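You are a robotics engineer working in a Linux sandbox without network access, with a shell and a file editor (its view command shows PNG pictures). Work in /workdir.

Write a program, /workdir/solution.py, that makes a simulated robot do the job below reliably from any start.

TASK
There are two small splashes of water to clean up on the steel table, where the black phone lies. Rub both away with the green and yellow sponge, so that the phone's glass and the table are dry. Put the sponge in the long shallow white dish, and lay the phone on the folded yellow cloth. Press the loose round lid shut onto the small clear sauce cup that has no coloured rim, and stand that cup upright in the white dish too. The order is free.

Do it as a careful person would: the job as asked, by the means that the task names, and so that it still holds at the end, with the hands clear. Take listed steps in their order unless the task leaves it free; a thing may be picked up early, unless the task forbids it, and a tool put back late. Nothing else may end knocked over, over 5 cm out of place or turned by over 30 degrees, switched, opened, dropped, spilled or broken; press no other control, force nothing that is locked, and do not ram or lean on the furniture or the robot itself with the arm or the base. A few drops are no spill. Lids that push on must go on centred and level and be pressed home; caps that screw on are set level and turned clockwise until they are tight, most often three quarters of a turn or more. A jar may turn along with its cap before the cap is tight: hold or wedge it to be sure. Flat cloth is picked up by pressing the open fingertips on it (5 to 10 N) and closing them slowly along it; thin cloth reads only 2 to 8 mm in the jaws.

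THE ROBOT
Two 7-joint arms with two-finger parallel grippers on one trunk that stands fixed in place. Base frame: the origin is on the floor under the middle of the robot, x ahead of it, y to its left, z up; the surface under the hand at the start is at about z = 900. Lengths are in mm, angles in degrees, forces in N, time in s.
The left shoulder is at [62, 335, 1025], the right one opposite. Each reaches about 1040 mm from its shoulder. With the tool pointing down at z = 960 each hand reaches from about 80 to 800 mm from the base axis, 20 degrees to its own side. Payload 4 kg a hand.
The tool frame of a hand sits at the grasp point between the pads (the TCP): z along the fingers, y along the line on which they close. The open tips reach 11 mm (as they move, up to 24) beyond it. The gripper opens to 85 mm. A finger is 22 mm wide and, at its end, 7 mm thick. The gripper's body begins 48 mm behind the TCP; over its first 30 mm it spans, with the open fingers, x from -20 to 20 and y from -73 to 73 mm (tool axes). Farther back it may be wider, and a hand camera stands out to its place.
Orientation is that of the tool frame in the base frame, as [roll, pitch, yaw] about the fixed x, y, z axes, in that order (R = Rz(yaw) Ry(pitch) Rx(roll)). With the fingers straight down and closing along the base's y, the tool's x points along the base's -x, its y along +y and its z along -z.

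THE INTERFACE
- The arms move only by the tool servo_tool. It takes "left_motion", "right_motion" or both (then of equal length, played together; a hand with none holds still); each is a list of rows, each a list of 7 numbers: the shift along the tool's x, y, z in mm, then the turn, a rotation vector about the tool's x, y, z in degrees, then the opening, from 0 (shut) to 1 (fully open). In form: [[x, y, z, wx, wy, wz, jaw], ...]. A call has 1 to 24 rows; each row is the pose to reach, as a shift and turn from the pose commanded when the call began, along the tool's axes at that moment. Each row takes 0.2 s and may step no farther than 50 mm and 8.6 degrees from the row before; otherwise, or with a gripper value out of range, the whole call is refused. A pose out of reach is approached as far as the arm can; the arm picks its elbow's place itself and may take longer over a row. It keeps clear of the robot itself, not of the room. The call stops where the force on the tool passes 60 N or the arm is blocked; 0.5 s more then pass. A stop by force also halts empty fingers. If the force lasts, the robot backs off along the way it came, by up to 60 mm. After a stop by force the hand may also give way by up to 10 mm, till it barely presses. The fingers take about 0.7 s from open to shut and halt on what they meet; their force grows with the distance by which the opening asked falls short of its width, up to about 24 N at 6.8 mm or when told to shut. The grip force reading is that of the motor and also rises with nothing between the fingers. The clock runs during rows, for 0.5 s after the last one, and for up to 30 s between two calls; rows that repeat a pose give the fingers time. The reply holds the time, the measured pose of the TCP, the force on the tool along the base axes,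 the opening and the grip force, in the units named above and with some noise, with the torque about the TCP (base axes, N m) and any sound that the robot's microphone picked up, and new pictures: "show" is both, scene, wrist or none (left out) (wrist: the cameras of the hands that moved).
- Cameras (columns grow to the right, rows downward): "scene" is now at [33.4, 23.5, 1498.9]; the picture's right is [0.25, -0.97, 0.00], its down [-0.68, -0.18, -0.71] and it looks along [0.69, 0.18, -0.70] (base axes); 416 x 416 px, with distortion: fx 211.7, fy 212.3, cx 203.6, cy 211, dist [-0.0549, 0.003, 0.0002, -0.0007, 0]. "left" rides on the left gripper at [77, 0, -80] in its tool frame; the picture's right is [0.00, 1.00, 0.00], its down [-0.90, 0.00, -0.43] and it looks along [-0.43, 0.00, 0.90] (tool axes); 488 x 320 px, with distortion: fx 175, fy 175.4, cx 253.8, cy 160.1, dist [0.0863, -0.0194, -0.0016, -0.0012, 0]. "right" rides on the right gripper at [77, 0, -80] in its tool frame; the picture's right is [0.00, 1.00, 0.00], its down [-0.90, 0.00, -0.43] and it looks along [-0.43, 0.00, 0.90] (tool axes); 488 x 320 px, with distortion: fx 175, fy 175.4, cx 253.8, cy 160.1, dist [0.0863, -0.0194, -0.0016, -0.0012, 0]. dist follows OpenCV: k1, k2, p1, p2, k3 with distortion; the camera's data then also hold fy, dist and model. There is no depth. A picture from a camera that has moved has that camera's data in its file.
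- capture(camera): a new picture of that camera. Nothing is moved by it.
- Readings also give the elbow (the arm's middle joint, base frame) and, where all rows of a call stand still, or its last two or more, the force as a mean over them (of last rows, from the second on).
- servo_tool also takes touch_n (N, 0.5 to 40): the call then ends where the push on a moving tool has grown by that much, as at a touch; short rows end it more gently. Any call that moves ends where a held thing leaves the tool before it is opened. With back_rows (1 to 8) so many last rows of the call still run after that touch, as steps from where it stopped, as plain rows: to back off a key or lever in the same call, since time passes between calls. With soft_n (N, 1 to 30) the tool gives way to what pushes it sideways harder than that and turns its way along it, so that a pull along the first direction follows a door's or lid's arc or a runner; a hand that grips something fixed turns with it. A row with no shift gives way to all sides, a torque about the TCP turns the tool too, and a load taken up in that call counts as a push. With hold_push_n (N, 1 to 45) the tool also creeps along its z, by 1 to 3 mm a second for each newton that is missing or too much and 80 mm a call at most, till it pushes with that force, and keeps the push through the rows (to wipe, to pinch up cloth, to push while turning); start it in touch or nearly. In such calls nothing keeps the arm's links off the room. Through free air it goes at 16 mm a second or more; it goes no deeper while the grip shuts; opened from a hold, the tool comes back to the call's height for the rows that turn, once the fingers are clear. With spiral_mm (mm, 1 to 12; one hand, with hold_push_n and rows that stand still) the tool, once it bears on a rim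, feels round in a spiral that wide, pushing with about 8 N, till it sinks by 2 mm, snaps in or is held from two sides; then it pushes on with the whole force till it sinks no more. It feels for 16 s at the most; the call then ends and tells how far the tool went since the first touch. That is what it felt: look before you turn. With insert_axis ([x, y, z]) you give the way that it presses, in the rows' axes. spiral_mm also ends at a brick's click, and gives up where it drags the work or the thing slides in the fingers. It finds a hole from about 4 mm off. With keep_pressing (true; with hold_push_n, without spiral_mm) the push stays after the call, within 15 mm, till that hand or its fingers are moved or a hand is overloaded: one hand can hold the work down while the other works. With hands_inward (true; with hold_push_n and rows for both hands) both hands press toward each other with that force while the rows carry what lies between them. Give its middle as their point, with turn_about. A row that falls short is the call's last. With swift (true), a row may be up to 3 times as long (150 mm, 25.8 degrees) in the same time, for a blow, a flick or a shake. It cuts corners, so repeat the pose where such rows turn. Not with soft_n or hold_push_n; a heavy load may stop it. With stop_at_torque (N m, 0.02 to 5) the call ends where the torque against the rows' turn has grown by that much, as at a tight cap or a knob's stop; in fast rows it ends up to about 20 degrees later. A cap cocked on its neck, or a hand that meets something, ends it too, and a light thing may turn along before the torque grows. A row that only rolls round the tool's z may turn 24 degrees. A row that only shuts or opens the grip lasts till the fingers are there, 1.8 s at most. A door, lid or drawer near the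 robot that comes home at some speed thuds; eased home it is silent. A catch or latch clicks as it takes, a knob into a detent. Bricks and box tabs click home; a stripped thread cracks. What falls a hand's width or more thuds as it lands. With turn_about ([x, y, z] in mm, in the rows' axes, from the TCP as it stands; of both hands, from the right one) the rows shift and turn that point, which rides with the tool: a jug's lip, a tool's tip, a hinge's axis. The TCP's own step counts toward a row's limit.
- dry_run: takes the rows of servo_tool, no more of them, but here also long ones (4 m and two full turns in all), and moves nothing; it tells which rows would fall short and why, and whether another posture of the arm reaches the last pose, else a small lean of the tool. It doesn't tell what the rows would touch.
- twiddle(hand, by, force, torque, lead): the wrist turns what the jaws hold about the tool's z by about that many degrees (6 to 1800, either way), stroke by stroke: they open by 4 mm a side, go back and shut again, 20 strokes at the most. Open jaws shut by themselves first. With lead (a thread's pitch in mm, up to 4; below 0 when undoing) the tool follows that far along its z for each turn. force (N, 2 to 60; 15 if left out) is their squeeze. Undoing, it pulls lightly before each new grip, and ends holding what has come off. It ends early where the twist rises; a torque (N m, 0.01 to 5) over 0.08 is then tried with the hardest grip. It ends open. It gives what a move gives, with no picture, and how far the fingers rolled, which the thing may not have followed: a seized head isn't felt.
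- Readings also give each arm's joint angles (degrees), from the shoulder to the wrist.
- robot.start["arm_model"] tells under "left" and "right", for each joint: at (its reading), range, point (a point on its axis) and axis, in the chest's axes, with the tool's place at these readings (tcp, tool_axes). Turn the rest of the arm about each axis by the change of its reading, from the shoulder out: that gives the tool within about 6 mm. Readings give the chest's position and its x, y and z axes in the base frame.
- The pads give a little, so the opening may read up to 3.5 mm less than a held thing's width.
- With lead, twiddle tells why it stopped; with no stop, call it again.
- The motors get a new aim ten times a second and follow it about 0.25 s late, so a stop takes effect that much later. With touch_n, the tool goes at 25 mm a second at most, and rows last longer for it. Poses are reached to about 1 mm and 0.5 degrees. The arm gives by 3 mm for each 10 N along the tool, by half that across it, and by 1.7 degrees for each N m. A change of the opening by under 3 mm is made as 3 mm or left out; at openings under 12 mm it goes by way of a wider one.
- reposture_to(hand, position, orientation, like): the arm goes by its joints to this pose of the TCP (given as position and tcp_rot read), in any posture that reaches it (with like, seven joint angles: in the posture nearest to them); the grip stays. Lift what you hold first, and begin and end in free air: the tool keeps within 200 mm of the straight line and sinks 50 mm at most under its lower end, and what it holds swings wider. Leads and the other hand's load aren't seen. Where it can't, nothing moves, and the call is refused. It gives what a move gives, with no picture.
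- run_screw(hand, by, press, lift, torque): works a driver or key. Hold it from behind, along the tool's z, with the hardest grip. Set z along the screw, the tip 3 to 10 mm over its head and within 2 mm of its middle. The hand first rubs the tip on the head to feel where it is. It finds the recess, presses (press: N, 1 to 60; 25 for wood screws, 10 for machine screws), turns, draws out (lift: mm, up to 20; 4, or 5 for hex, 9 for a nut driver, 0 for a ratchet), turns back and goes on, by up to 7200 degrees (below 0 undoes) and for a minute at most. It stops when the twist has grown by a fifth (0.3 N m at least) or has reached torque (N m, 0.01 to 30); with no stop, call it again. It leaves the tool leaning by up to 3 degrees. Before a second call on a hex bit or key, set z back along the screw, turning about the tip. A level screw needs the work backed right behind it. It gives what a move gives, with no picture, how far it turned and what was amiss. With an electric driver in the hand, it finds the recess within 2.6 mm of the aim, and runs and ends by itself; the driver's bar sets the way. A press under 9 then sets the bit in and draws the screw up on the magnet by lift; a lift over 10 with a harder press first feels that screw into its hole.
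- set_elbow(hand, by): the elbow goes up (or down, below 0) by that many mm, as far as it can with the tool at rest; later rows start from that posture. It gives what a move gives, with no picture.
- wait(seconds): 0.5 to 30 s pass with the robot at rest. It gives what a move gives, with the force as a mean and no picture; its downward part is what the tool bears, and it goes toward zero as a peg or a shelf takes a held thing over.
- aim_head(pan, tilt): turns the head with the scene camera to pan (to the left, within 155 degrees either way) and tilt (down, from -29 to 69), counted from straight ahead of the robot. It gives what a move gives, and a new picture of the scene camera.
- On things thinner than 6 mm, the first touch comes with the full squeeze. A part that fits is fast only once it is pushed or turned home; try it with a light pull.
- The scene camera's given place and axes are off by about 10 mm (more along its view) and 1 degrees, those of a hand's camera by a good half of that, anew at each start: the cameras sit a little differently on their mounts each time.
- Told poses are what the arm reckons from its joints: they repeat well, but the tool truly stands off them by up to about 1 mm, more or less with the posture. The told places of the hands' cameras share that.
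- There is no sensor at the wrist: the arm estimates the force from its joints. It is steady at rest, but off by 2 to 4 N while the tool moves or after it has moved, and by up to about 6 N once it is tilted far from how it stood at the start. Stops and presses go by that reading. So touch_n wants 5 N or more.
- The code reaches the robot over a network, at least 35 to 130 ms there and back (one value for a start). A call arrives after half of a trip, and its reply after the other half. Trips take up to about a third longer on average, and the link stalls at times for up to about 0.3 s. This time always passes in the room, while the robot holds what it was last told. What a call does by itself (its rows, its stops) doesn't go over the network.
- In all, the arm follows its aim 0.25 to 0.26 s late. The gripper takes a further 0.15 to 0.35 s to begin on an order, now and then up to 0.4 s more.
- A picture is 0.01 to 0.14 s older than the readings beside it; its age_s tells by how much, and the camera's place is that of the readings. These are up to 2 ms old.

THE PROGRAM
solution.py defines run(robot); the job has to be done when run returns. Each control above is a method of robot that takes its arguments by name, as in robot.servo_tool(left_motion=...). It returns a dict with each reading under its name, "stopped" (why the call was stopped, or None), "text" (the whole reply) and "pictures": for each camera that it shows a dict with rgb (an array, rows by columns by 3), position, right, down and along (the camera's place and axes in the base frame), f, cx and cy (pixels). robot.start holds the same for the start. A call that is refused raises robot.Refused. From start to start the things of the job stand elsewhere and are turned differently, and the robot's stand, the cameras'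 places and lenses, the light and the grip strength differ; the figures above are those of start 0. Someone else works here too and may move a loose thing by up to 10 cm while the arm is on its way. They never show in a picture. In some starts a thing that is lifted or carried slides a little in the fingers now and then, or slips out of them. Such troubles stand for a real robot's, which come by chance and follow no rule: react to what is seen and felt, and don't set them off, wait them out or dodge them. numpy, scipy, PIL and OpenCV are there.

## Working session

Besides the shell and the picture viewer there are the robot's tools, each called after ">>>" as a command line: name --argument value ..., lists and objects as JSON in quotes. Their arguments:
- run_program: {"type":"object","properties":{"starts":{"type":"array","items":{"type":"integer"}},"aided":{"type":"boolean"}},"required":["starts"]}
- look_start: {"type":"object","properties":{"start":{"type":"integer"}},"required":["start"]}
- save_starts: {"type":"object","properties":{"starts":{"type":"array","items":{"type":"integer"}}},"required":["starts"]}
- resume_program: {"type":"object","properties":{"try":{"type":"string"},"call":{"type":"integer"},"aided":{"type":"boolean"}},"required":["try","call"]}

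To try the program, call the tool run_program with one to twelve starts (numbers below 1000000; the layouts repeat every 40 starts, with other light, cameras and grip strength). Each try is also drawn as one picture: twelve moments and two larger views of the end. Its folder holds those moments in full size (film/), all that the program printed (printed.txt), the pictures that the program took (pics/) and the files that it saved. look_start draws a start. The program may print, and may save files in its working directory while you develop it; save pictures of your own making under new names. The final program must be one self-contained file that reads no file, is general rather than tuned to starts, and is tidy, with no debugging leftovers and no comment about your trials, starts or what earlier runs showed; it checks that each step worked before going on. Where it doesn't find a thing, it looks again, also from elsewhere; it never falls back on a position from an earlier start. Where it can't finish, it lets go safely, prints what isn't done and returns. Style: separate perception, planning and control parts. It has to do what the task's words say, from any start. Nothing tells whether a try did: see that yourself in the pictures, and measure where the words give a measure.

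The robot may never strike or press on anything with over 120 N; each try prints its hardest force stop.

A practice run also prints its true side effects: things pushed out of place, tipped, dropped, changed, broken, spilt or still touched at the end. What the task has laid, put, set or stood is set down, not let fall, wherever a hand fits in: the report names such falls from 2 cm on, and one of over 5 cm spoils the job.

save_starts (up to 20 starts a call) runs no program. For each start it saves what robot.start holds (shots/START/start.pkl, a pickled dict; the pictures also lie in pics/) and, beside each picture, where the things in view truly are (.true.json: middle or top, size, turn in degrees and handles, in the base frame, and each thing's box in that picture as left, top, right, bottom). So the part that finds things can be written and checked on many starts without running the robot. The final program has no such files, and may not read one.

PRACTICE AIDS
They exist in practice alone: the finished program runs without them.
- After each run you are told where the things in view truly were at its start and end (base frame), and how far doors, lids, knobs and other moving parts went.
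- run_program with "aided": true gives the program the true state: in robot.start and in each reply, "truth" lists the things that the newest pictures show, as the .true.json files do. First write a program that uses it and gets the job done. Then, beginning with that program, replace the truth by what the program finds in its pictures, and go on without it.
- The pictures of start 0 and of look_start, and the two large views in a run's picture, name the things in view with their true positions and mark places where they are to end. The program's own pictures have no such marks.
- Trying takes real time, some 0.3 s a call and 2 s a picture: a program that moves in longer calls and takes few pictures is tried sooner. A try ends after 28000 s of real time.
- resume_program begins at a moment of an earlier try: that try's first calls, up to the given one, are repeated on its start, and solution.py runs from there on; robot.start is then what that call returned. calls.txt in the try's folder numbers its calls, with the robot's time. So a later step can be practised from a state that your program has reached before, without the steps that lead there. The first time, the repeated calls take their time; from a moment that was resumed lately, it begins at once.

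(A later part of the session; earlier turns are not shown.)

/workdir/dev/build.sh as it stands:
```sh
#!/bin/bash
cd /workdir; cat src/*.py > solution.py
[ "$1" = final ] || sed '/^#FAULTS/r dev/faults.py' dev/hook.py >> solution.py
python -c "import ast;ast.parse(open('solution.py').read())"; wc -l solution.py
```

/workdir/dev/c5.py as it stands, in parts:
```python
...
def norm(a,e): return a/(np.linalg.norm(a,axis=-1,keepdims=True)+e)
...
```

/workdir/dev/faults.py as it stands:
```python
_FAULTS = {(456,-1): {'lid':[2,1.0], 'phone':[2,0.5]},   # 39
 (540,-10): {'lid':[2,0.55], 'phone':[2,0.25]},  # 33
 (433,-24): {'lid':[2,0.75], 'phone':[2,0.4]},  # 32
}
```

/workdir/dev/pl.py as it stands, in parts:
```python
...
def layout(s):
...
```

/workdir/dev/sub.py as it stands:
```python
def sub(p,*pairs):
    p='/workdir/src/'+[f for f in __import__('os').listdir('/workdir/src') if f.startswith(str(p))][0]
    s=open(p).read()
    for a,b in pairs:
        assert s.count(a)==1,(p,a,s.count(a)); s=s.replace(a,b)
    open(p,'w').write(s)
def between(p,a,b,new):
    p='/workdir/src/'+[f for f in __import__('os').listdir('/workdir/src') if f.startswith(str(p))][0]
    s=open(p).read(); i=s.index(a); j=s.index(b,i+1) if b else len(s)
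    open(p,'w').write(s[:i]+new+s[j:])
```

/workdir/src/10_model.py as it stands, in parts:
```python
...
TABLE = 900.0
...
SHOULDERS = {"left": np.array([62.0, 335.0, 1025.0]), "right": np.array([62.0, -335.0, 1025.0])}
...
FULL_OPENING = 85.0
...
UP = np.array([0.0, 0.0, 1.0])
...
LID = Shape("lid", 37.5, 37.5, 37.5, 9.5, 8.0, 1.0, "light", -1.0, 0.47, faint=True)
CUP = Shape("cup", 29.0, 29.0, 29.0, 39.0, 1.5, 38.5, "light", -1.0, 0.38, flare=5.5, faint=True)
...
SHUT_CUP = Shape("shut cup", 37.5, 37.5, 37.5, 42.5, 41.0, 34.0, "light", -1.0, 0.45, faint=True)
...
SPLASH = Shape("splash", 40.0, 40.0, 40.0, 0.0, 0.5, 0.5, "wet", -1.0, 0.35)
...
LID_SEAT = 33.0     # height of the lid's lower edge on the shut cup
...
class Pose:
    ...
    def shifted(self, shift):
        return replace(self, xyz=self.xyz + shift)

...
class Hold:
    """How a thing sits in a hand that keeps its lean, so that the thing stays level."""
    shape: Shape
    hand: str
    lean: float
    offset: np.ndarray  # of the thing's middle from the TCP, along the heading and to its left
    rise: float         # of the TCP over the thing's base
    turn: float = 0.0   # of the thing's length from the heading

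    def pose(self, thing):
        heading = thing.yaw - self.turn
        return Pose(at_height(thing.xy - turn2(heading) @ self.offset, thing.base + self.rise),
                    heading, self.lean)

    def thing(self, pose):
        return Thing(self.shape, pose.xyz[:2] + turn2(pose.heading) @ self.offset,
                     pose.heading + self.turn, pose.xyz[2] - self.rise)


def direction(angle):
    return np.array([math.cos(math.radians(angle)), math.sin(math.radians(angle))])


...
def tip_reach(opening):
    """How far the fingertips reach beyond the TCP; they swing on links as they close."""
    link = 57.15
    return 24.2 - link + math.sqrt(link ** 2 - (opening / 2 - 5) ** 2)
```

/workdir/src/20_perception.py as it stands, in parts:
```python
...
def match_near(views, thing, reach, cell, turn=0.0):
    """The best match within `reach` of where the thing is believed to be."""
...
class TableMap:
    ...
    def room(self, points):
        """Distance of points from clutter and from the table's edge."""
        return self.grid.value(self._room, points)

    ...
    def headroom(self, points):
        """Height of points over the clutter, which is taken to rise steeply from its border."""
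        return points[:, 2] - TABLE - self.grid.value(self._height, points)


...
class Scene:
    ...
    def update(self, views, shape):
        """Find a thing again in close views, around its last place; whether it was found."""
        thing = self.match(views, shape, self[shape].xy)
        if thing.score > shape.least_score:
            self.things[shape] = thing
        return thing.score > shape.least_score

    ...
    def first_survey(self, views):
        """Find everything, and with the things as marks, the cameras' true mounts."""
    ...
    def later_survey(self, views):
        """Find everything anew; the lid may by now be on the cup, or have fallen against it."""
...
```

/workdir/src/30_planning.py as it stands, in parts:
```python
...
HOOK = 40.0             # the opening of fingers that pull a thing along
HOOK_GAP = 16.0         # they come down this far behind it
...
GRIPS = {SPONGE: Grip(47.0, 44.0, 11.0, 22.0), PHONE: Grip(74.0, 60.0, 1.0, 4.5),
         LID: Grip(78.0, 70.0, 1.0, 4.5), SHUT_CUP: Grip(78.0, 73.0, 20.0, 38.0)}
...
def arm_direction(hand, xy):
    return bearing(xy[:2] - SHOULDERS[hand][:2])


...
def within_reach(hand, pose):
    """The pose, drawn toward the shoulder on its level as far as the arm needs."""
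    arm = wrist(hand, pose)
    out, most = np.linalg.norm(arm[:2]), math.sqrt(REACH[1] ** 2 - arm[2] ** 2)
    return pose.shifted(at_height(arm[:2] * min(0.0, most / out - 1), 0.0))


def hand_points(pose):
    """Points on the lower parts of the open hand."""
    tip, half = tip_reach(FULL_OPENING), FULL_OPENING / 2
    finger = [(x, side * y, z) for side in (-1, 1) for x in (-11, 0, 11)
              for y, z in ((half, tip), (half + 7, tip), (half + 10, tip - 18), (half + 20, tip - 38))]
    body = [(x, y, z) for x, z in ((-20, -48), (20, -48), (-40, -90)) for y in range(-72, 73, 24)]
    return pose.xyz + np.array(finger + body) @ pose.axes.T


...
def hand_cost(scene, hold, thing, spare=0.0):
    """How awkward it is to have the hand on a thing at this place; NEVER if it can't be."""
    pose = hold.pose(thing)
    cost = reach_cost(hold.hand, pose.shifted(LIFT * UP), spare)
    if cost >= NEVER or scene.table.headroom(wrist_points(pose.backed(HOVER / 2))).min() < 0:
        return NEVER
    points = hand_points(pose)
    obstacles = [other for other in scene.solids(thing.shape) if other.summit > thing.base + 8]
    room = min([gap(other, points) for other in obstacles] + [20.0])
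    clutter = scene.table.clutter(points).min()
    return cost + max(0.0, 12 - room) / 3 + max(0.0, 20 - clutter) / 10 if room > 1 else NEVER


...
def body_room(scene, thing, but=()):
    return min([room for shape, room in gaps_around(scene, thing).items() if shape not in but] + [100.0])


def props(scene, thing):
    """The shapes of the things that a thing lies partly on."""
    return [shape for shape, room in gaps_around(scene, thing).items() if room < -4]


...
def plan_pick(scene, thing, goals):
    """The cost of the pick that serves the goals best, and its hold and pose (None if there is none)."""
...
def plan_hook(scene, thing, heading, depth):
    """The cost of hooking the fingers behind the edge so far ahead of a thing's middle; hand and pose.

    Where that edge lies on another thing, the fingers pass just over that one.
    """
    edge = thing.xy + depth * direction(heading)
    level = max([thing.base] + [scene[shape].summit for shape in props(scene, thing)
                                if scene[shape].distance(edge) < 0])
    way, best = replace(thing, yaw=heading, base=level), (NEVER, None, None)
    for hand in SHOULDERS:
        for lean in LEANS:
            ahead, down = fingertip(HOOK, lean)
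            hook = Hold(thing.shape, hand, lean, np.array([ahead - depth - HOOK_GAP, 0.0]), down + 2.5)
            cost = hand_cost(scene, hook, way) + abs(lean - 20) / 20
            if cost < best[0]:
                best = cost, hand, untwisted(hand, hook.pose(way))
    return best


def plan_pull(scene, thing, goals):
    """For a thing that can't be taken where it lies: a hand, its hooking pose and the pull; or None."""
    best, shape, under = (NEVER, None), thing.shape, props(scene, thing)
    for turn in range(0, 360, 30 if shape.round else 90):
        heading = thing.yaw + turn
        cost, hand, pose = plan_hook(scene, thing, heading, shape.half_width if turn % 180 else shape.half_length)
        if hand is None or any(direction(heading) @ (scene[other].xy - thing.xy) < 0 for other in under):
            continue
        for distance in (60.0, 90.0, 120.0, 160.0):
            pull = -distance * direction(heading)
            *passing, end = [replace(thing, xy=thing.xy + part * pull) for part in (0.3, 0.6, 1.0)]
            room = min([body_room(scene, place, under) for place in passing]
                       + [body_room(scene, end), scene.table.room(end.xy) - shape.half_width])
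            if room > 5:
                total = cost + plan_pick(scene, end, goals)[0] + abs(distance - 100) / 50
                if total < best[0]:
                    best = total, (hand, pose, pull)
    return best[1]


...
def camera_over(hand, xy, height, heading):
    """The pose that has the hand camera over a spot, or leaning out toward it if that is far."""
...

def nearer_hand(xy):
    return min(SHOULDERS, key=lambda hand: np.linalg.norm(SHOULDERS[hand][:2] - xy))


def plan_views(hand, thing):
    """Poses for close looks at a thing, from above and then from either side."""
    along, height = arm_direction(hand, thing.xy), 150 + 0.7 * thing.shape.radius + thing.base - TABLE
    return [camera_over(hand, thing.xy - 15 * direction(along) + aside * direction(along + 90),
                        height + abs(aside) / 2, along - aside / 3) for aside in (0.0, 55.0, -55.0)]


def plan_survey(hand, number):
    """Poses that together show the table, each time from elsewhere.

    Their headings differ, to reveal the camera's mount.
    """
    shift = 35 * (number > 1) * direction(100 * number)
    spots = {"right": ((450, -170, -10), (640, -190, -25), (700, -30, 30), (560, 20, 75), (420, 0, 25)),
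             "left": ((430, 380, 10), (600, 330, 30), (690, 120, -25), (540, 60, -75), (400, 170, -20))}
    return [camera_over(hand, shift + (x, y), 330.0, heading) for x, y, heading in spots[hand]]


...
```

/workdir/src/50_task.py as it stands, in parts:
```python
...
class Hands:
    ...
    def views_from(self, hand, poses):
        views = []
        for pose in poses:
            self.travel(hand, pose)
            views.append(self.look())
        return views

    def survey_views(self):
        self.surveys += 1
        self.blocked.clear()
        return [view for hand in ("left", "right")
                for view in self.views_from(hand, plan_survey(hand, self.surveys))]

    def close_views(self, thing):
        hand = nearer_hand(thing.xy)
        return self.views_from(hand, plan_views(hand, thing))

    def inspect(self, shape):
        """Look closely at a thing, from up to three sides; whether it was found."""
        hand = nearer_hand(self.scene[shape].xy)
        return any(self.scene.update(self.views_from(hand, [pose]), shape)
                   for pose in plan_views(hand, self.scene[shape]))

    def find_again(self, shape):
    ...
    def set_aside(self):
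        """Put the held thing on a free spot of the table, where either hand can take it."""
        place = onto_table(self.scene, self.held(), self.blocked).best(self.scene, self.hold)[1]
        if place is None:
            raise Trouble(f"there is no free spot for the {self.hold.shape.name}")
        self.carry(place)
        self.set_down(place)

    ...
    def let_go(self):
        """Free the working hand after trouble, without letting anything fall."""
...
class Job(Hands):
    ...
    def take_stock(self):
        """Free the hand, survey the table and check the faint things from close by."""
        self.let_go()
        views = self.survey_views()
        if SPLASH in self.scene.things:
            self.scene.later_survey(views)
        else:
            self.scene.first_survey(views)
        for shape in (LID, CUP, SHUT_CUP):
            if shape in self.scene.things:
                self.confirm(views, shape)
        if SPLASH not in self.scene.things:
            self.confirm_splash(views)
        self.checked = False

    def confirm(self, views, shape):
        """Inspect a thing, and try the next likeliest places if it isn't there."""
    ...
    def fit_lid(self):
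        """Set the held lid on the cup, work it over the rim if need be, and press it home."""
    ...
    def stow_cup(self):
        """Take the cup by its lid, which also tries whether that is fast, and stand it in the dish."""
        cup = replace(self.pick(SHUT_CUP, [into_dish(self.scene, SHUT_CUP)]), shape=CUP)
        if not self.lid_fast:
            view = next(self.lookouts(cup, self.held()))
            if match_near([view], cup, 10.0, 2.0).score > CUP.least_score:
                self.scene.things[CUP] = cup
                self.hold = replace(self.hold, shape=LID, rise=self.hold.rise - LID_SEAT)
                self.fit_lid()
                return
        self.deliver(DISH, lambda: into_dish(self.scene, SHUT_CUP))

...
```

View /workdir/dev/v.png

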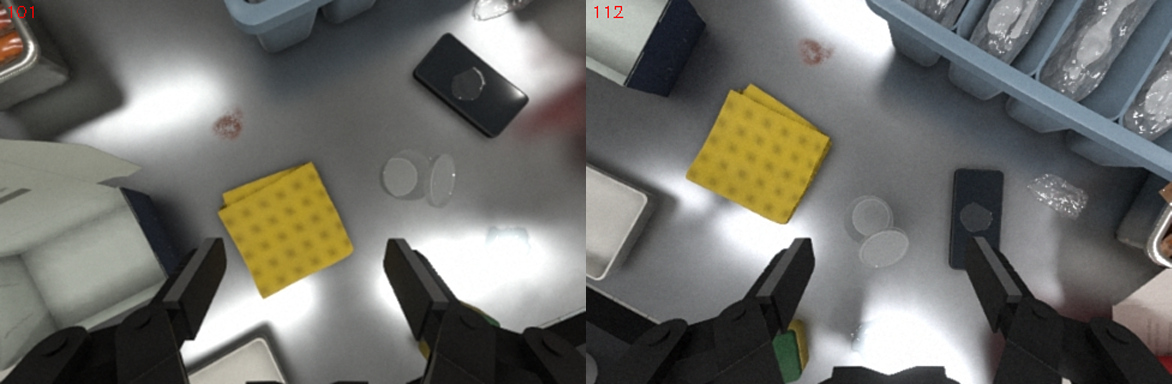

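```bash
cd /workdir; python - <<'E'
import sys; sys.path.insert(0,'dev')
from sub import *
sub(10,('''    turn: float = 0.0   # of the thing's length from the heading
''','''    turn: float = 0.0   # of the thing's length from the heading
    opening: float = FULL_OPENING  # of the fingers when they are beside it
'''))
sub(30,('''def hand_points(pose):
    """Points on the lower parts of the open hand."""
    tip, half = tip_reach(FULL_OPENING), FULL_OPENING / 2
''','''def hand_points(pose, opening=FULL_OPENING):
    """Points on the lower parts of the hand."""
    tip, half = tip_reach(opening), opening / 2
'''),('    points = hand_points(pose)\n','    points = hand_points(pose, hold.opening)\n'),
('''            hook = Hold(thing.shape, hand, lean, np.array([ahead - depth - HOOK_GAP, 0.0]), down + 2.5)
''','''            offset = np.array([ahead - depth - HOOK_GAP, 0.0])
            hook = Hold(thing.shape, hand, lean, offset, down + 2.5, opening=HOOK)
'''),
('''            room = min([body_room(scene, place, under) for place in passing]
                       + [body_room(scene, end), scene.table.room(end.xy) - shape.half_width])
            if room > 5:
                total = cost + plan_pick(scene, end, goals)[0] + abs(distance - 100) / 50
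''','''            room = min([body_room(scene, place, under) for place in passing] + [body_room(scene, end), 10.0])
            if room > -4 and scene.table.room(end.xy) > shape.half_width + 5:
                total = cost + plan_pick(scene, end, goals)[0] + abs(distance - 100) / 50 - room / 5
'''))
between(30,'def plan_views','def plan_survey','''def plan_views(scene, thing):
    """A hand and its poses for close looks at a thing, from above and then from either side."""
    hand = min(SHOULDERS, key=lambda hand: np.linalg.norm(SHOULDERS[hand][:2] - thing.xy))
    along, height = arm_direction(hand, thing.xy), 150 + 0.7 * thing.shape.radius + thing.base - TABLE
    poses = []
    for aside in (0.0, 55.0, -55.0):
        spot = thing.xy - 15 * direction(along) + aside * direction(along + 90)
        pose = camera_over(hand, spot, height + abs(aside) / 2, along - aside / 3)
        too_low = max(0.0, 10 - scene.table.headroom(hand_points(pose)).min())
        poses.append(within_reach(hand, pose.shifted(too_low * UP)))
    return hand, poses


''')
sub(30,('''def nearer_hand(xy):
    return min(SHOULDERS, key=lambda hand: np.linalg.norm(SHOULDERS[hand][:2] - xy))


''',''))
sub(50,('''        hand = nearer_hand(thing.xy)
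        return self.views_from(hand, plan_views(hand, thing))
''','''        return self.views_from(*plan_views(self.scene, thing))
'''),('''        hand = nearer_hand(self.scene[shape].xy)
        return any(self.scene.update(self.views_from(hand, [pose]), shape)
                   for pose in plan_views(hand, self.scene[shape]))
''','''        hand, poses = plan_views(self.scene, self.scene[shape])
        return any(self.scene.update(self.views_from(hand, [pose]), shape) for pose in poses)
'''),
('''        self.let_go()
        views = self.survey_views()
        if SPLASH in self.scene.things:
            self.scene.later_survey(views)
        else:
            self.scene.first_survey(views)
        for shape in (LID, CUP, SHUT_CUP):
            if shape in self.scene.things:
                self.confirm(views, shape)
        if SPLASH not in self.scene.things:
''','''        self.let_go()
        scene, views = self.scene, self.survey_views()
        if SPLASH in scene.things:
            scene.later_survey(views)
        else:
            scene.first_survey(views)
        if SHUT_CUP in scene.things:
            self.confirm(views, SHUT_CUP)
        elif CUP not in props(scene, scene[LID]):
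            self.confirm(views, LID)
            self.confirm(views, CUP)
        if SPLASH not in scene.things:
'''),
('''            if match_near([view], cup, 10.0, 2.0).score > CUP.least_score:
                self.scene.things[CUP] = cup
                self.hold = replace(self.hold, shape=LID, rise=self.hold.rise - LID_SEAT)
                self.fit_lid()
                return
''','''            if match_near([view], cup, 30.0, 2.0).score > CUP.least_score + 0.1:
                self.scene.things[CUP] = cup
                self.hold = replace(self.hold, shape=LID, rise=self.hold.rise - GRIPS[SHUT_CUP].tips)
                self.set_aside()
                return
'''))
open('dev/faults.py','w').write('''_FAULTS = {(456,-1): {'lid':[2,1.0], 'phone':[2,0.7]},   # 39
 (540,-10): {'lid':[2,0.87], 'phone':[2,0.25]},  # 33
 (433,-24): {'lid':[2,0.68], 'phone':[2,0.25]},  # 32
 (435,3): {'lid':[2,0.95], 'sponge':[2,1.0]},  # 29
}
''')
E
dev/build.sh; cat > /tmp/v.py <<'E'
import sys; sys.path.insert(0,'/workdir/dev'); sys.argv=['x']
from pl import *
R={}
for s in range(40):
    sc=layout(s)
    for sh,t in sc.things.items():
        h,P=plan_views(sc,t); along=arm_direction(h,t.xy); hh=150+.7*t.shape.radius
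        R.setdefault(sh.name,[]).append([p.xyz[2]-camera_over(h,t.xy-15*direction(along)+a*direction(along+90),hh+abs(a)/2,along-a/3).xyz[2] for p,a in zip(P,(0,55.,-55.))])
for k,v in R.items(): print(k,np.mean(v,0),np.max(v,0))
E
python /tmp/v.py
```

```text
1697 solution.py
sponge [0. 0. 0.] [0. 0. 0.]
phone [0. 0. 0.] [0. 0. 0.]
dish [0. 0. 0.] [0. 0. 0.]
cloth [0. 0. 0.] [0. 0. 0.]
cup [0. 0. 0.] [0. 0. 0.]
lid [0. 0. 0.] [0. 0. 0.]
splash [0. 0. 0.] [0. 0. 0.]
```

>>> run_program --starts '[39,33,32,29]' --aided true

```text
start 39: the program ran to its end; ended at 537 s after 283 calls; force stops 0; side effects: none; picture: runs/025_start39/film.png
truly, at the start (base frame, mm): sponge middle [456.0, -1.0, 916.0]; ladle rest top [502.0, 239.0, 904.0], turned -3.0 degrees; sauce cup middle [609.0, -21.0, 920.0], turned -54.0 degrees; ladle rest middle [502.0, 239.0, 912.0], turned -3.0 degrees; mobile phone middle [750.0, -194.0, 904.0], turned -64.0 degrees; folded cleaning cloth middle [706.0, 144.0, 910.0], turned 105.0 degrees; lid side flap middle [590.0, -332.0, 933.0], turned to 15.7 degrees (shut 104.0, open 0.0); lid side flap middle [824.0, 275.0, 1016.0], turned to -0.0 degrees (shut 101.0, open 0.0); rice meal box middle [735.0, 395.0, 929.0], turned -88.0 degrees
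truly, at the end (base frame, mm): sponge middle [502.0, 179.0, 920.0]; ladle rest top [502.0, 239.0, 904.0], turned -3.0 degrees; sauce cup middle [505.0, 298.0, 924.0], turned -26.0 degrees; ladle rest middle [502.0, 239.0, 912.0], turned -3.0 degrees; mobile phone middle [704.0, 95.0, 925.0], turned -59.0 degrees; folded cleaning cloth middle [706.0, 144.0, 910.0], turned 105.0 degrees; box lid middle [479.0, -618.0, 961.0], turned to 98.4 degrees (shut 98.0, open 0.0); fried-chicken box middle [508.0, -606.0, 959.0], turned -67.0 degrees; sauce cup lid middle [505.0, 298.0, 942.0], turned -43.0 degrees; box lid middle [565.0, -444.0, 916.0], turned to 7.8 degrees (shut 98.0, open 0.0); lid side flap middle [550.0, -559.0, 908.0], turned to 1.3 degrees (shut 104.0, open 0.0); box lid middle [588.0, -492.0, 916.0], turned to 9.8 degrees (shut 98.0, open 0.0); fried-chicken box middle [649.0, -465.0, 987.0], turned 80.0 degrees; fried-chicken box middle [654.0, -550.0, 982.0], turned 54.0 degrees; lid side flap middle [590.0, -332.0, 933.0], turned to 15.7 degrees (shut 104.0, open 0.0)
truly, parts that move: lid side flap turns from 104 (shut) to 0 (open) degrees: 15.7 at the start, 15.7 to 15.7 on the way, 15.7 at the end; lid side flap turns from 101 (shut) to 0 (open) degrees: -0 at the start, -0 to -0 on the way, -0 at the end; lid side flap turns from 104 (shut) to 0 (open) degrees: 15.7 at the start, 15.7 to 15.7 on the way, 15.7 at the end; corner tab turns from 89 (shut) to 0 (open) degrees: 0 at the start, 0 to 0 on the way, 0 at the end; box lid turns from 98 (shut) to 0 (open) degrees: 98.4 at the start, 98.4 to 98.4 on the way, 98.4 at the end; box lid turns from 98 (shut) to 0 (open) degrees: 7.8 at the start, 7.8 to 7.8 on the way, 7.8 at the end; box lid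 turns from 98 (shut) to 0 (open) degrees: 9.8 at the start, 9.8 to 9.8 on the way, 9.8 at the end; lid side flap turns from 104 (shut) to 0 (open) degrees: 1.3 at the start, 1.3 to 1.3 on the way, 1.3 at the end
Trouble: injected drop.
Trouble: injected drop.

start 33: the program ran to its end; ended at 1063 s after 517 calls; force stops 0; side effects: none; picture: runs/025_start33/film.png
truly, at the start (base frame, mm): sponge middle [540.0, -10.0, 916.0]; ladle rest top [524.0, 221.0, 904.0], turned -12.0 degrees; sauce cup middle [655.0, -61.0, 920.0], turned 70.0 degrees; ladle rest middle [524.0, 221.0, 912.0], turned -12.0 degrees; mobile phone middle [800.0, -194.0, 904.0], turned -64.0 degrees; folded cleaning cloth middle [755.0, 142.0, 910.0], turned 111.0 degrees; lid side flap middle [640.0, -332.0, 933.0], turned to 15.7 degrees (shut 104.0, open 0.0)
truly, at the end (base frame, mm): sponge middle [508.0, 165.0, 920.0]; ladle rest top [524.0, 221.0, 904.0], turned -12.0 degrees; sauce cup middle [536.0, 277.0, 924.0], turned 75.0 degrees; ladle rest middle [524.0, 221.0, 912.0], turned -12.0 degrees; mobile phone middle [747.0, 142.0, 925.0], turned -104.0 degrees; folded cleaning cloth middle [755.0, 143.0, 910.0], turned 111.0 degrees; lid side flap middle [515.0, -526.0, 965.0], turned to 99.4 degrees (shut 104.0, open 0.0); box lid middle [529.0, -618.0, 961.0], turned to 98.4 degrees (shut 98.0, open 0.0); fried-chicken box middle [558.0, -606.0, 959.0], turned -67.0 degrees; sauce cup lid middle [536.0, 277.0, 942.0], turned -11.0 degrees; box lid middle [616.0, -444.0, 916.0], turned to 7.8 degrees (shut 98.0, open 0.0); lid side flap middle [600.0, -559.0, 908.0], turned to 1.3 degrees (shut 104.0, open 0.0); box lid middle [639.0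, -491.0, 916.0], turned to 9.8 degrees (shut 98.0, open 0.0); fried-chicken box middle [699.0, -465.0, 987.0], turned 80.0 degrees; lid side flap middle [640.0, -332.0, 933.0], turned to 15.7 degrees (shut 104.0, open 0.0); fried-chicken box middle [704.0, -550.0, 982.0], turned 54.0 degrees
truly, parts that move: lid side flap turns from 104 (shut) to 0 (open) degrees: 15.7 at the start, 0 to 15.7 on the way, 1.3 at the end; box lid turns from 98 (shut) to 0 (open) degrees: 98.4 at the start, 98.4 to 98.4 on the way, 98.4 at the end; box lid turns from 98 (shut) to 0 (open) degrees: 7.8 at the start, 7.8 to 7.8 on the way, 7.8 at the end; lid side flap turns from 104 (shut) to 0 (open) degrees: 15.7 at the start, 15.7 to 15.7 on the way, 15.7 at the end; lid side flap turns from 104 (shut) to 0 (open) degrees: 1.3 at the start, 1.3 to 1.3 on the way, 1.3 at the end; box lid turns from 98 (shut) to 0 (open) degrees: 9.8 at the start, 9.8 to 9.8 on the way, 9.8 at the end; corner tab turns from 89 (shut) to 0 (open) degrees: 0 at the start, 0 to 0 on the way, 0 at the end; corner tab turns from 88 (shut) to 0 (open) degrees: 0 at the start, 0 to 0 on the way, 0 at the end
Trouble: injected drop.
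Trouble: the fingers met something on their way to the shut cup.
Trouble: the fingers met something on their way to the shut cup.
Trouble: the fingers met something on their way to the shut cup.
Trouble: the fingers met something on their way to the shut cup.
Trouble: the fingers met something on their way to the shut cup.
Trouble: the fingers met something on their way to the shut cup.
Trouble: injected drop.

start 32: the program ran to its end; ended at 757 s after 398 calls; force stops 0; side effects: none; picture: runs/025_start32/film.png
truly, at the start (base frame, mm): sponge middle [433.0, -24.0, 916.0]; ladle rest top [470.0, 265.0, 904.0], turned 6.0 degrees; sauce cup middle [671.0, -51.0, 920.0], turned 0.0 degrees; ladle rest middle [470.0, 265.0, 912.0], turned 6.0 degrees; mobile phone middle [750.0, -194.0, 904.0], turned -64.0 degrees; folded cleaning cloth middle [674.0, 136.0, 910.0], turned 91.0 degrees; lid side flap middle [590.0, -332.0, 933.0], turned to 15.7 degrees (shut 104.0, open 0.0); lid side flap middle [824.0, 275.0, 1016.0], turned to -0.0 degrees (shut 101.0, open 0.0); rice meal box middle [735.0, 395.0, 929.0], turned -88.0 degrees
truly, at the end (base frame, mm): sponge middle [471.0, 208.0, 920.0]; ladle rest top [470.0, 265.0, 904.0], turned 6.0 degrees; sauce cup middle [465.0, 323.0, 924.0], turned 20.0 degrees; ladle rest middle [470.0, 265.0, 912.0], turned 6.0 degrees; mobile phone middle [669.0, 134.0, 925.0], turned -59.0 degrees; folded cleaning cloth middle [674.0, 136.0, 910.0], turned 91.0 degrees; box lid middle [479.0, -618.0, 961.0], turned to 98.4 degrees (shut 98.0, open 0.0); fried-chicken box middle [508.0, -606.0, 959.0], turned -67.0 degrees; sauce cup lid middle [465.0, 323.0, 942.0], turned -63.0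 degrees; box lid middle [565.0, -444.0, 916.0], turned to 7.8 degrees (shut 98.0, open 0.0); lid side flap middle [550.0, -559.0, 908.0], turned to 1.3 degrees (shut 104.0, open 0.0); box lid middle [588.0, -492.0, 916.0], turned to 9.8 degrees (shut 98.0, open 0.0); fried-chicken box middle [649.0, -465.0, 987.0], turned 80.0 degrees; fried-chicken box middle [654.0, -550.0, 982.0], turned 54.0 degrees; lid side flap middle [590.0, -332.0, 933.0], turned to 15.7 degrees (shut 104.0, open 0.0); corner tab middle [670.0, 556.0, 901.0], turned to 0.0 degrees (shut 89.0, open 0.0)
truly, parts that move: lid side flap turns from 104 (shut) to 0 (open) degrees: 15.7 at the start, 15.7 to 15.7 on the way, 15.7 at the end; lid side flap turns from 101 (shut) to 0 (open) degrees: -0 at the start, -0 to -0 on the way, -0 at the end; lid side flap turns from 104 (shut) to 0 (open) degrees: 15.7 at the start, 1.3 to 15.7 on the way, 15.7 at the end; box lid turns from 98 (shut) to 0 (open) degrees: 98.4 at the start, 98.4 to 98.4 on the way, 98.4 at the end; box lid turns from 98 (shut) to 0 (open) degrees: 7.8 at the start, 7.8 to 7.8 on the way, 7.8 at the end; box lid turns from 98 (shut) to 0 (open) degrees: 9.8 at the start, 9.8 to 9.8 on the way, 9.8 at the end; lid side flap turns from 104 (shut) to 0 (open) degrees: 1.3 at the start, 1.3 to 1.3 on the way, 1.3 at the end; corner tab turns from 89 (shut) to 0 (open) degrees: 0 at the start, 0 to 0 on the way, 0 at the end
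Trouble: injected drop.
Trouble: the right arm did not arrive (stopped in row 8 (right hand): the held thing left the tool; the commanded pose is now the measured one).
Trouble: injected drop.
Trouble: the right arm did not arrive (stopped in row 4 (right hand): the held thing left the tool; the commanded pose is now the measured one).

start 29: the program ran to its end; ended at 1280 s after 594 calls; force stops 0; side effects: sponge was let fall 2 cm into its place; picture: runs/025_start29/film.png
truly, at the start (base frame, mm): sponge middle [435.0, 3.0, 916.0]; ladle rest top [437.0, 221.0, 904.0], turned 1.0 degrees; sauce cup middle [643.0, -65.0, 920.0], turned 148.0 degrees; ladle rest middle [437.0, 221.0, 912.0], turned 1.0 degrees; mobile phone middle [750.0, -194.0, 904.0], turned -64.0 degrees; folded cleaning cloth middle [699.0, 155.0, 910.0], turned -135.0 degrees; lid side flap middle [590.0, -332.0, 933.0], turned to 15.7 degrees (shut 104.0, open 0.0); box lid middle [565.0, -444.0, 916.0], turned to 7.8 degrees (shut 98.0, open 0.0); fried-chicken box middle [649.0, -465.0, 987.0], turned 80.0 degrees; sauce cup lid middle [780.0, -20.0, 905.0], turned -90.0 degrees; rice meal box middle [735.0, 395.0, 929.0], turned -88.0 degrees; lid side flap middle [824.0, 275.0, 1016.0], turned to -0.0 degrees (shut 101.0, open 0.0); box lid middle [588.0, -492.0, 916.0], turned to 9.8 degrees (shut 98.0, open 0.0)
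truly, at the end (base frame, mm): sponge middle [746.0, -197.0, 925.0]; ladle rest top [437.0, 221.0, 904.0], turned 1.0 degrees; sauce cup middle [437.0, 281.0, 924.0], turned 166.0 degrees; ladle rest middle [437.0, 221.0, 912.0], turned 1.0 degrees; mobile phone middle [750.0, -194.0, 904.0], turned -64.0 degrees; folded cleaning cloth middle [699.0, 155.0, 910.0], turned -135.0 degrees; box lid middle [479.0, -618.0, 961.0], turned to 98.4 degrees (shut 98.0, open 0.0); fried-chicken box middle [508.0, -606.0, 959.0], turned -67.0 degrees; sauce cup lid middle [437.0, 281.0, 942.0], turned -73.0 degrees; box lid middle [565.0, -444.0, 916.0], turned to 7.8 degrees (shut 98.0, open 0.0); lid side flap middle [550.0, -559.0, 908.0], turned to 1.3 degrees (shut 104.0, open 0.0); box lid middle [588.0, -492.0, 916.0], turned to 9.8 degrees (shut 98.0, open 0.0); fried-chicken box middle [649.0, -465.0, 987.0], turned 80.0 degrees; fried-chicken box middle [654.0, -550.0, 982.0], turned 54.0 degrees; lid side flap middle [590.0, -332.0, 933.0], turned to 15.7 degrees (shut 104.0, open 0.0)
truly, parts that move: lid side flap turns from 104 (shut) to 0 (open) degrees: 15.7 at the start, 15.7 to 15.7 on the way, 15.7 at the end; box lid turns from 98 (shut) to 0 (open) degrees: 7.8 at the start, 7.8 to 7.8 on the way, 7.8 at the end; lid side flap turns from 101 (shut) to 0 (open) degrees: -0 at the start, -0 to -0 on the way, -0 at the end; box lid turns from 98 (shut) to 0 (open) degrees: 9.8 at the start, 9.8 to 9.8 on the way, 9.8 at the end; lid side flap turns from 104 (shut) to 0 (open) degrees: 15.7 at the start, 1.3 to 15.7 on the way, 1.3 at the end; corner tab turns from 89 (shut) to 0 (open) degrees: 0 at the start, 0 to 0 on the way, 0 at the end; box lid turns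 from 98 (shut) to 0 (open) degrees: 98.4 at the start, 98.4 to 98.4 on the way, 98.4 at the end; lid side flap turns from 104 (shut) to 0 (open) degrees: 1.3 at the start, 1.3 to 1.3 on the way, 1.3 at the end
Trouble: injected drop.
Trouble: injected drop.
Trouble: the sponge is no longer between the fingers.
Trouble: the sponge is no longer between the fingers.
Trouble: the sponge is no longer between the fingers.
Trouble: the sponge is no longer between the fingers.
Trouble: the sponge is no longer between the fingers.
Trouble: the sponge is no longer between the fingers.
Trouble: the sponge is no longer between the fingers.
Trouble: the sponge is no longer between the fingers.
Trouble: the sponge is no longer between the fingers.
Trouble: the sponge is no longer between the fingers.
Trouble: the sponge is no longer between the fingers.
Trouble: the sponge is no longer between the fingers.
Not done: the water is not wiped up.
Not done: the sponge is not in the dish.
Not done: the phone is not on the cloth.
Not done: the result is not checked.
```

```bash
cd /workdir; wc -l src/*.py; cat src/10_model.py
```

```text
  203 src/10_model.py
  509 src/20_perception.py
  330 src/30_planning.py
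   92 src/40_control.py
  441 src/50_task.py
 1575 total
"""Dry the phone and the table with the sponge, shut the sauce cup, and put everything away.

The file has five parts: the models of the hand and the things, perception, planning, control and
the job itself.  Lengths are in mm, angles in degrees, forces in N, all in the robot's base frame.
"""
import math
from dataclasses import dataclass, replace
from functools import lru_cache

import cv2
import numpy as np
from scipy import fft, ndimage
from scipy.optimize import least_squares
from scipy.spatial.transform import Rotation

# ======================================================================================
# Models
# ======================================================================================

TABLE = 900.0
WORK_AREA = (280.0, 980.0, -420.0, 680.0)  # x from, x to, y from, y to
SHOULDERS = {"left": np.array([62.0, 335.0, 1025.0]), "right": np.array([62.0, -335.0, 1025.0])}
WRIST_TO_TCP = 309.5
FULL_OPENING = 85.0
FINGER_WIDTH = 22.0
CAMERA_IN_TOOL = np.array([77.0, 0.0, -80.0])
CAMERA_LEAN = 25.5  # with this lean of the tool the hand camera looks straight down
UP = np.array([0.0, 0.0, 1.0])


class Trouble(Exception):
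    """A step did not go as planned."""


@dataclass(frozen=True)
class Shape:
    """A thing's outline from above (a rounded rectangle or a circle) and how it shows."""
    name: str
    half_length: float
    half_width: float
    corner: float
    height: float       # of the whole thing
    top: float          # height of the outline
    foot: float         # height of the outline where the side wall faces the camera
    tone: str           # the measure of colour in which the inside exceeds the outside
    contrast: float     # by how much it exceeds the picture's median at least
    least_score: float
    flare: float = 0.0  # how far the outline on the camera's side lies outside the rest
    faint: bool = False  # see-through: lighter, darker or just paler than what lies behind it

    @property
    def round(self):
        return self.corner >= self.half_length

    @property
    def period(self):
        """The least turn that leaves the outline as it is."""
        return 90.0 if self.half_length == self.half_width else 180.0

    @property
    def radius(self):
        return math.hypot(self.half_length - self.corner, self.half_width - self.corner) + self.corner

    @lru_cache(maxsize=None)
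    def outline(self, spacing):
        """Points on the outline, and their outward normals."""
        flat = np.array([self.half_length, self.half_width]) - self.corner
        points, normals = [], []
        for quarter in range(4):
            corner = flat * np.sign(direction(90 * quarter + 45))
            steps = max(2, round(self.corner * math.pi / 2 / spacing))
            for angle in 90 * (quarter + (np.arange(steps) + 0.5) / steps):
                normals.append(direction(angle))
                points.append(corner + self.corner * normals[-1])
            side = flat * np.sign(direction(90 * quarter + 135)) - corner
            steps = round(np.linalg.norm(side) / spacing)
            for part in (np.arange(steps) + 0.5) / max(steps, 1):
                normals.append(direction(90 * quarter + 90))
                points.append(corner + part * side + self.corner * normals[-1])
        return np.array(points), np.array(normals)


SPONGE = Shape("sponge", 45.0, 31.0, 7.0, 32.0, 32.0, 32.0, "green", 0.2, 0.50)
PHONE = Shape("phone", 77.5, 36.5, 9.0, 9.0, 8.0, 1.0, "dark", 0.25, 0.50)
DISH = Shape("dish", 130.5, 65.5, 10.0, 25.0, 24.5, 24.5, "warm", -1.0, 0.5)
CLOTH = Shape("cloth", 83.0, 83.0, 8.0, 20.0, 14.0, 14.0, "yellow", 0.6, 0.55)
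LID = Shape("lid", 37.5, 37.5, 37.5, 9.5, 8.0, 1.0, "light", -1.0, 0.47, faint=True)
CUP = Shape("cup", 29.0, 29.0, 29.0, 39.0, 1.5, 38.5, "light", -1.0, 0.38, flare=5.5, faint=True)
CUP_RIM = replace(CUP, half_length=35.0, half_width=35.0, corner=35.0, top=38.5)
SHUT_CUP = Shape("shut cup", 37.5, 37.5, 37.5, 42.5, 41.0, 34.0, "light", -1.0, 0.45, faint=True)
LEANING_LID = Shape("leaning lid", 35.0, 35.0, 35.0, 50.0, 30.0, 30.0, "light", -1.0, 0.33, faint=True)
SPLASH = Shape("splash", 40.0, 40.0, 40.0, 0.0, 0.5, 0.5, "wet", -1.0, 0.35)
DISH_FLOOR = 4.0
DISH_WALL = 9.0
FLOORS = {DISH: DISH_FLOOR, CLOTH: CLOTH.height}  # the things that others are put on
LID_SEAT = 33.0     # height of the lid's lower edge on the shut cup


@dataclass(frozen=True)
class Thing:
    """Where a thing is: its middle, the direction of its length and the level it stands on."""
    shape: Shape
    xy: np.ndarray
    yaw: float = 0.0
    base: float = TABLE
    score: float = 1.0

    @property
    def summit(self):
        return self.base + self.shape.height

    def distance(self, points):
        """Signed distance of points from the outline, negative inside."""
        shape = self.shape
        local = np.abs((np.asarray(points)[..., :2] - self.xy) @ turn2(self.yaw))
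        over = local - [shape.half_length - shape.corner, shape.half_width - shape.corner]
        return (np.linalg.norm(np.maximum(over, 0), axis=-1)
                + np.minimum(over.max(axis=-1), 0) - shape.corner)

    def outline(self, spacing):
        points, normals = self.shape.outline(spacing)
        return self.xy + points @ turn2(self.yaw).T, normals @ turn2(self.yaw).T

    def apart(self, other):
        """How far the outline has moved at most, from this place to another of the same thing."""
        turn = 0.0 if self.shape.round else math.radians(abs(wrap(self.yaw - other.yaw, self.shape.period)))
        return np.linalg.norm(self.xy - other.xy) + turn * self.shape.half_width


@dataclass(frozen=True)
class Pose:
    """A pose of a hand.  The camera's side faces `heading`, and the fingers lean that way too."""
    xyz: np.ndarray
    heading: float
    lean: float

    @property
    def axes(self):
        ahead, tilt = at_height(direction(self.heading), 0.0), math.radians(self.lean)
        x = ahead * math.cos(tilt) + UP * math.sin(tilt)
        z = ahead * math.sin(tilt) - UP * math.cos(tilt)
        return np.array([x, np.cross(z, x), z]).T

    def shifted(self, shift):
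        return replace(self, xyz=self.xyz + shift)

    def backed(self, distance):
        return self.shifted(-distance * self.axes[:, 2])

    def toward(self, other, part):
        return Pose(self.xyz + part * (other.xyz - self.xyz),
                    self.heading + part * (other.heading - self.heading),
                    self.lean + part * (other.lean - self.lean))


@dataclass(frozen=True)
class Hold:
    """How a thing sits in a hand that keeps its lean, so that the thing stays level."""
    shape: Shape
    hand: str
    lean: float
    offset: np.ndarray  # of the thing's middle from the TCP, along the heading and to its left
    rise: float         # of the TCP over the thing's base
    turn: float = 0.0   # of the thing's length from the heading
    opening: float = FULL_OPENING  # of the fingers when they are beside it

    def pose(self, thing):
        heading = thing.yaw - self.turn
        return Pose(at_height(thing.xy - turn2(heading) @ self.offset, thing.base + self.rise),
                    heading, self.lean)

    def thing(self, pose):
        return Thing(self.shape, pose.xyz[:2] + turn2(pose.heading) @ self.offset,
                     pose.heading + self.turn, pose.xyz[2] - self.rise)


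def direction(angle):
    return np.array([math.cos(math.radians(angle)), math.sin(math.radians(angle))])


def bearing(vector):
    return math.degrees(math.atan2(vector[1], vector[0]))


def wrap(angle, period=360.0):
    return (angle + period / 2) % period - period / 2


def turn2(angle):
    return np.array([direction(angle), direction(angle + 90)]).T


def at_height(xy, z):
    xy = np.asarray(xy, float)
    return np.concatenate([xy, np.broadcast_to(z, xy.shape[:-1])[..., None]], axis=-1)


def tip_reach(opening):
    """How far the fingertips reach beyond the TCP; they swing on links as they close."""
    link = 57.15
    return 24.2 - link + math.sqrt(link ** 2 - (opening / 2 - 5) ** 2)
```

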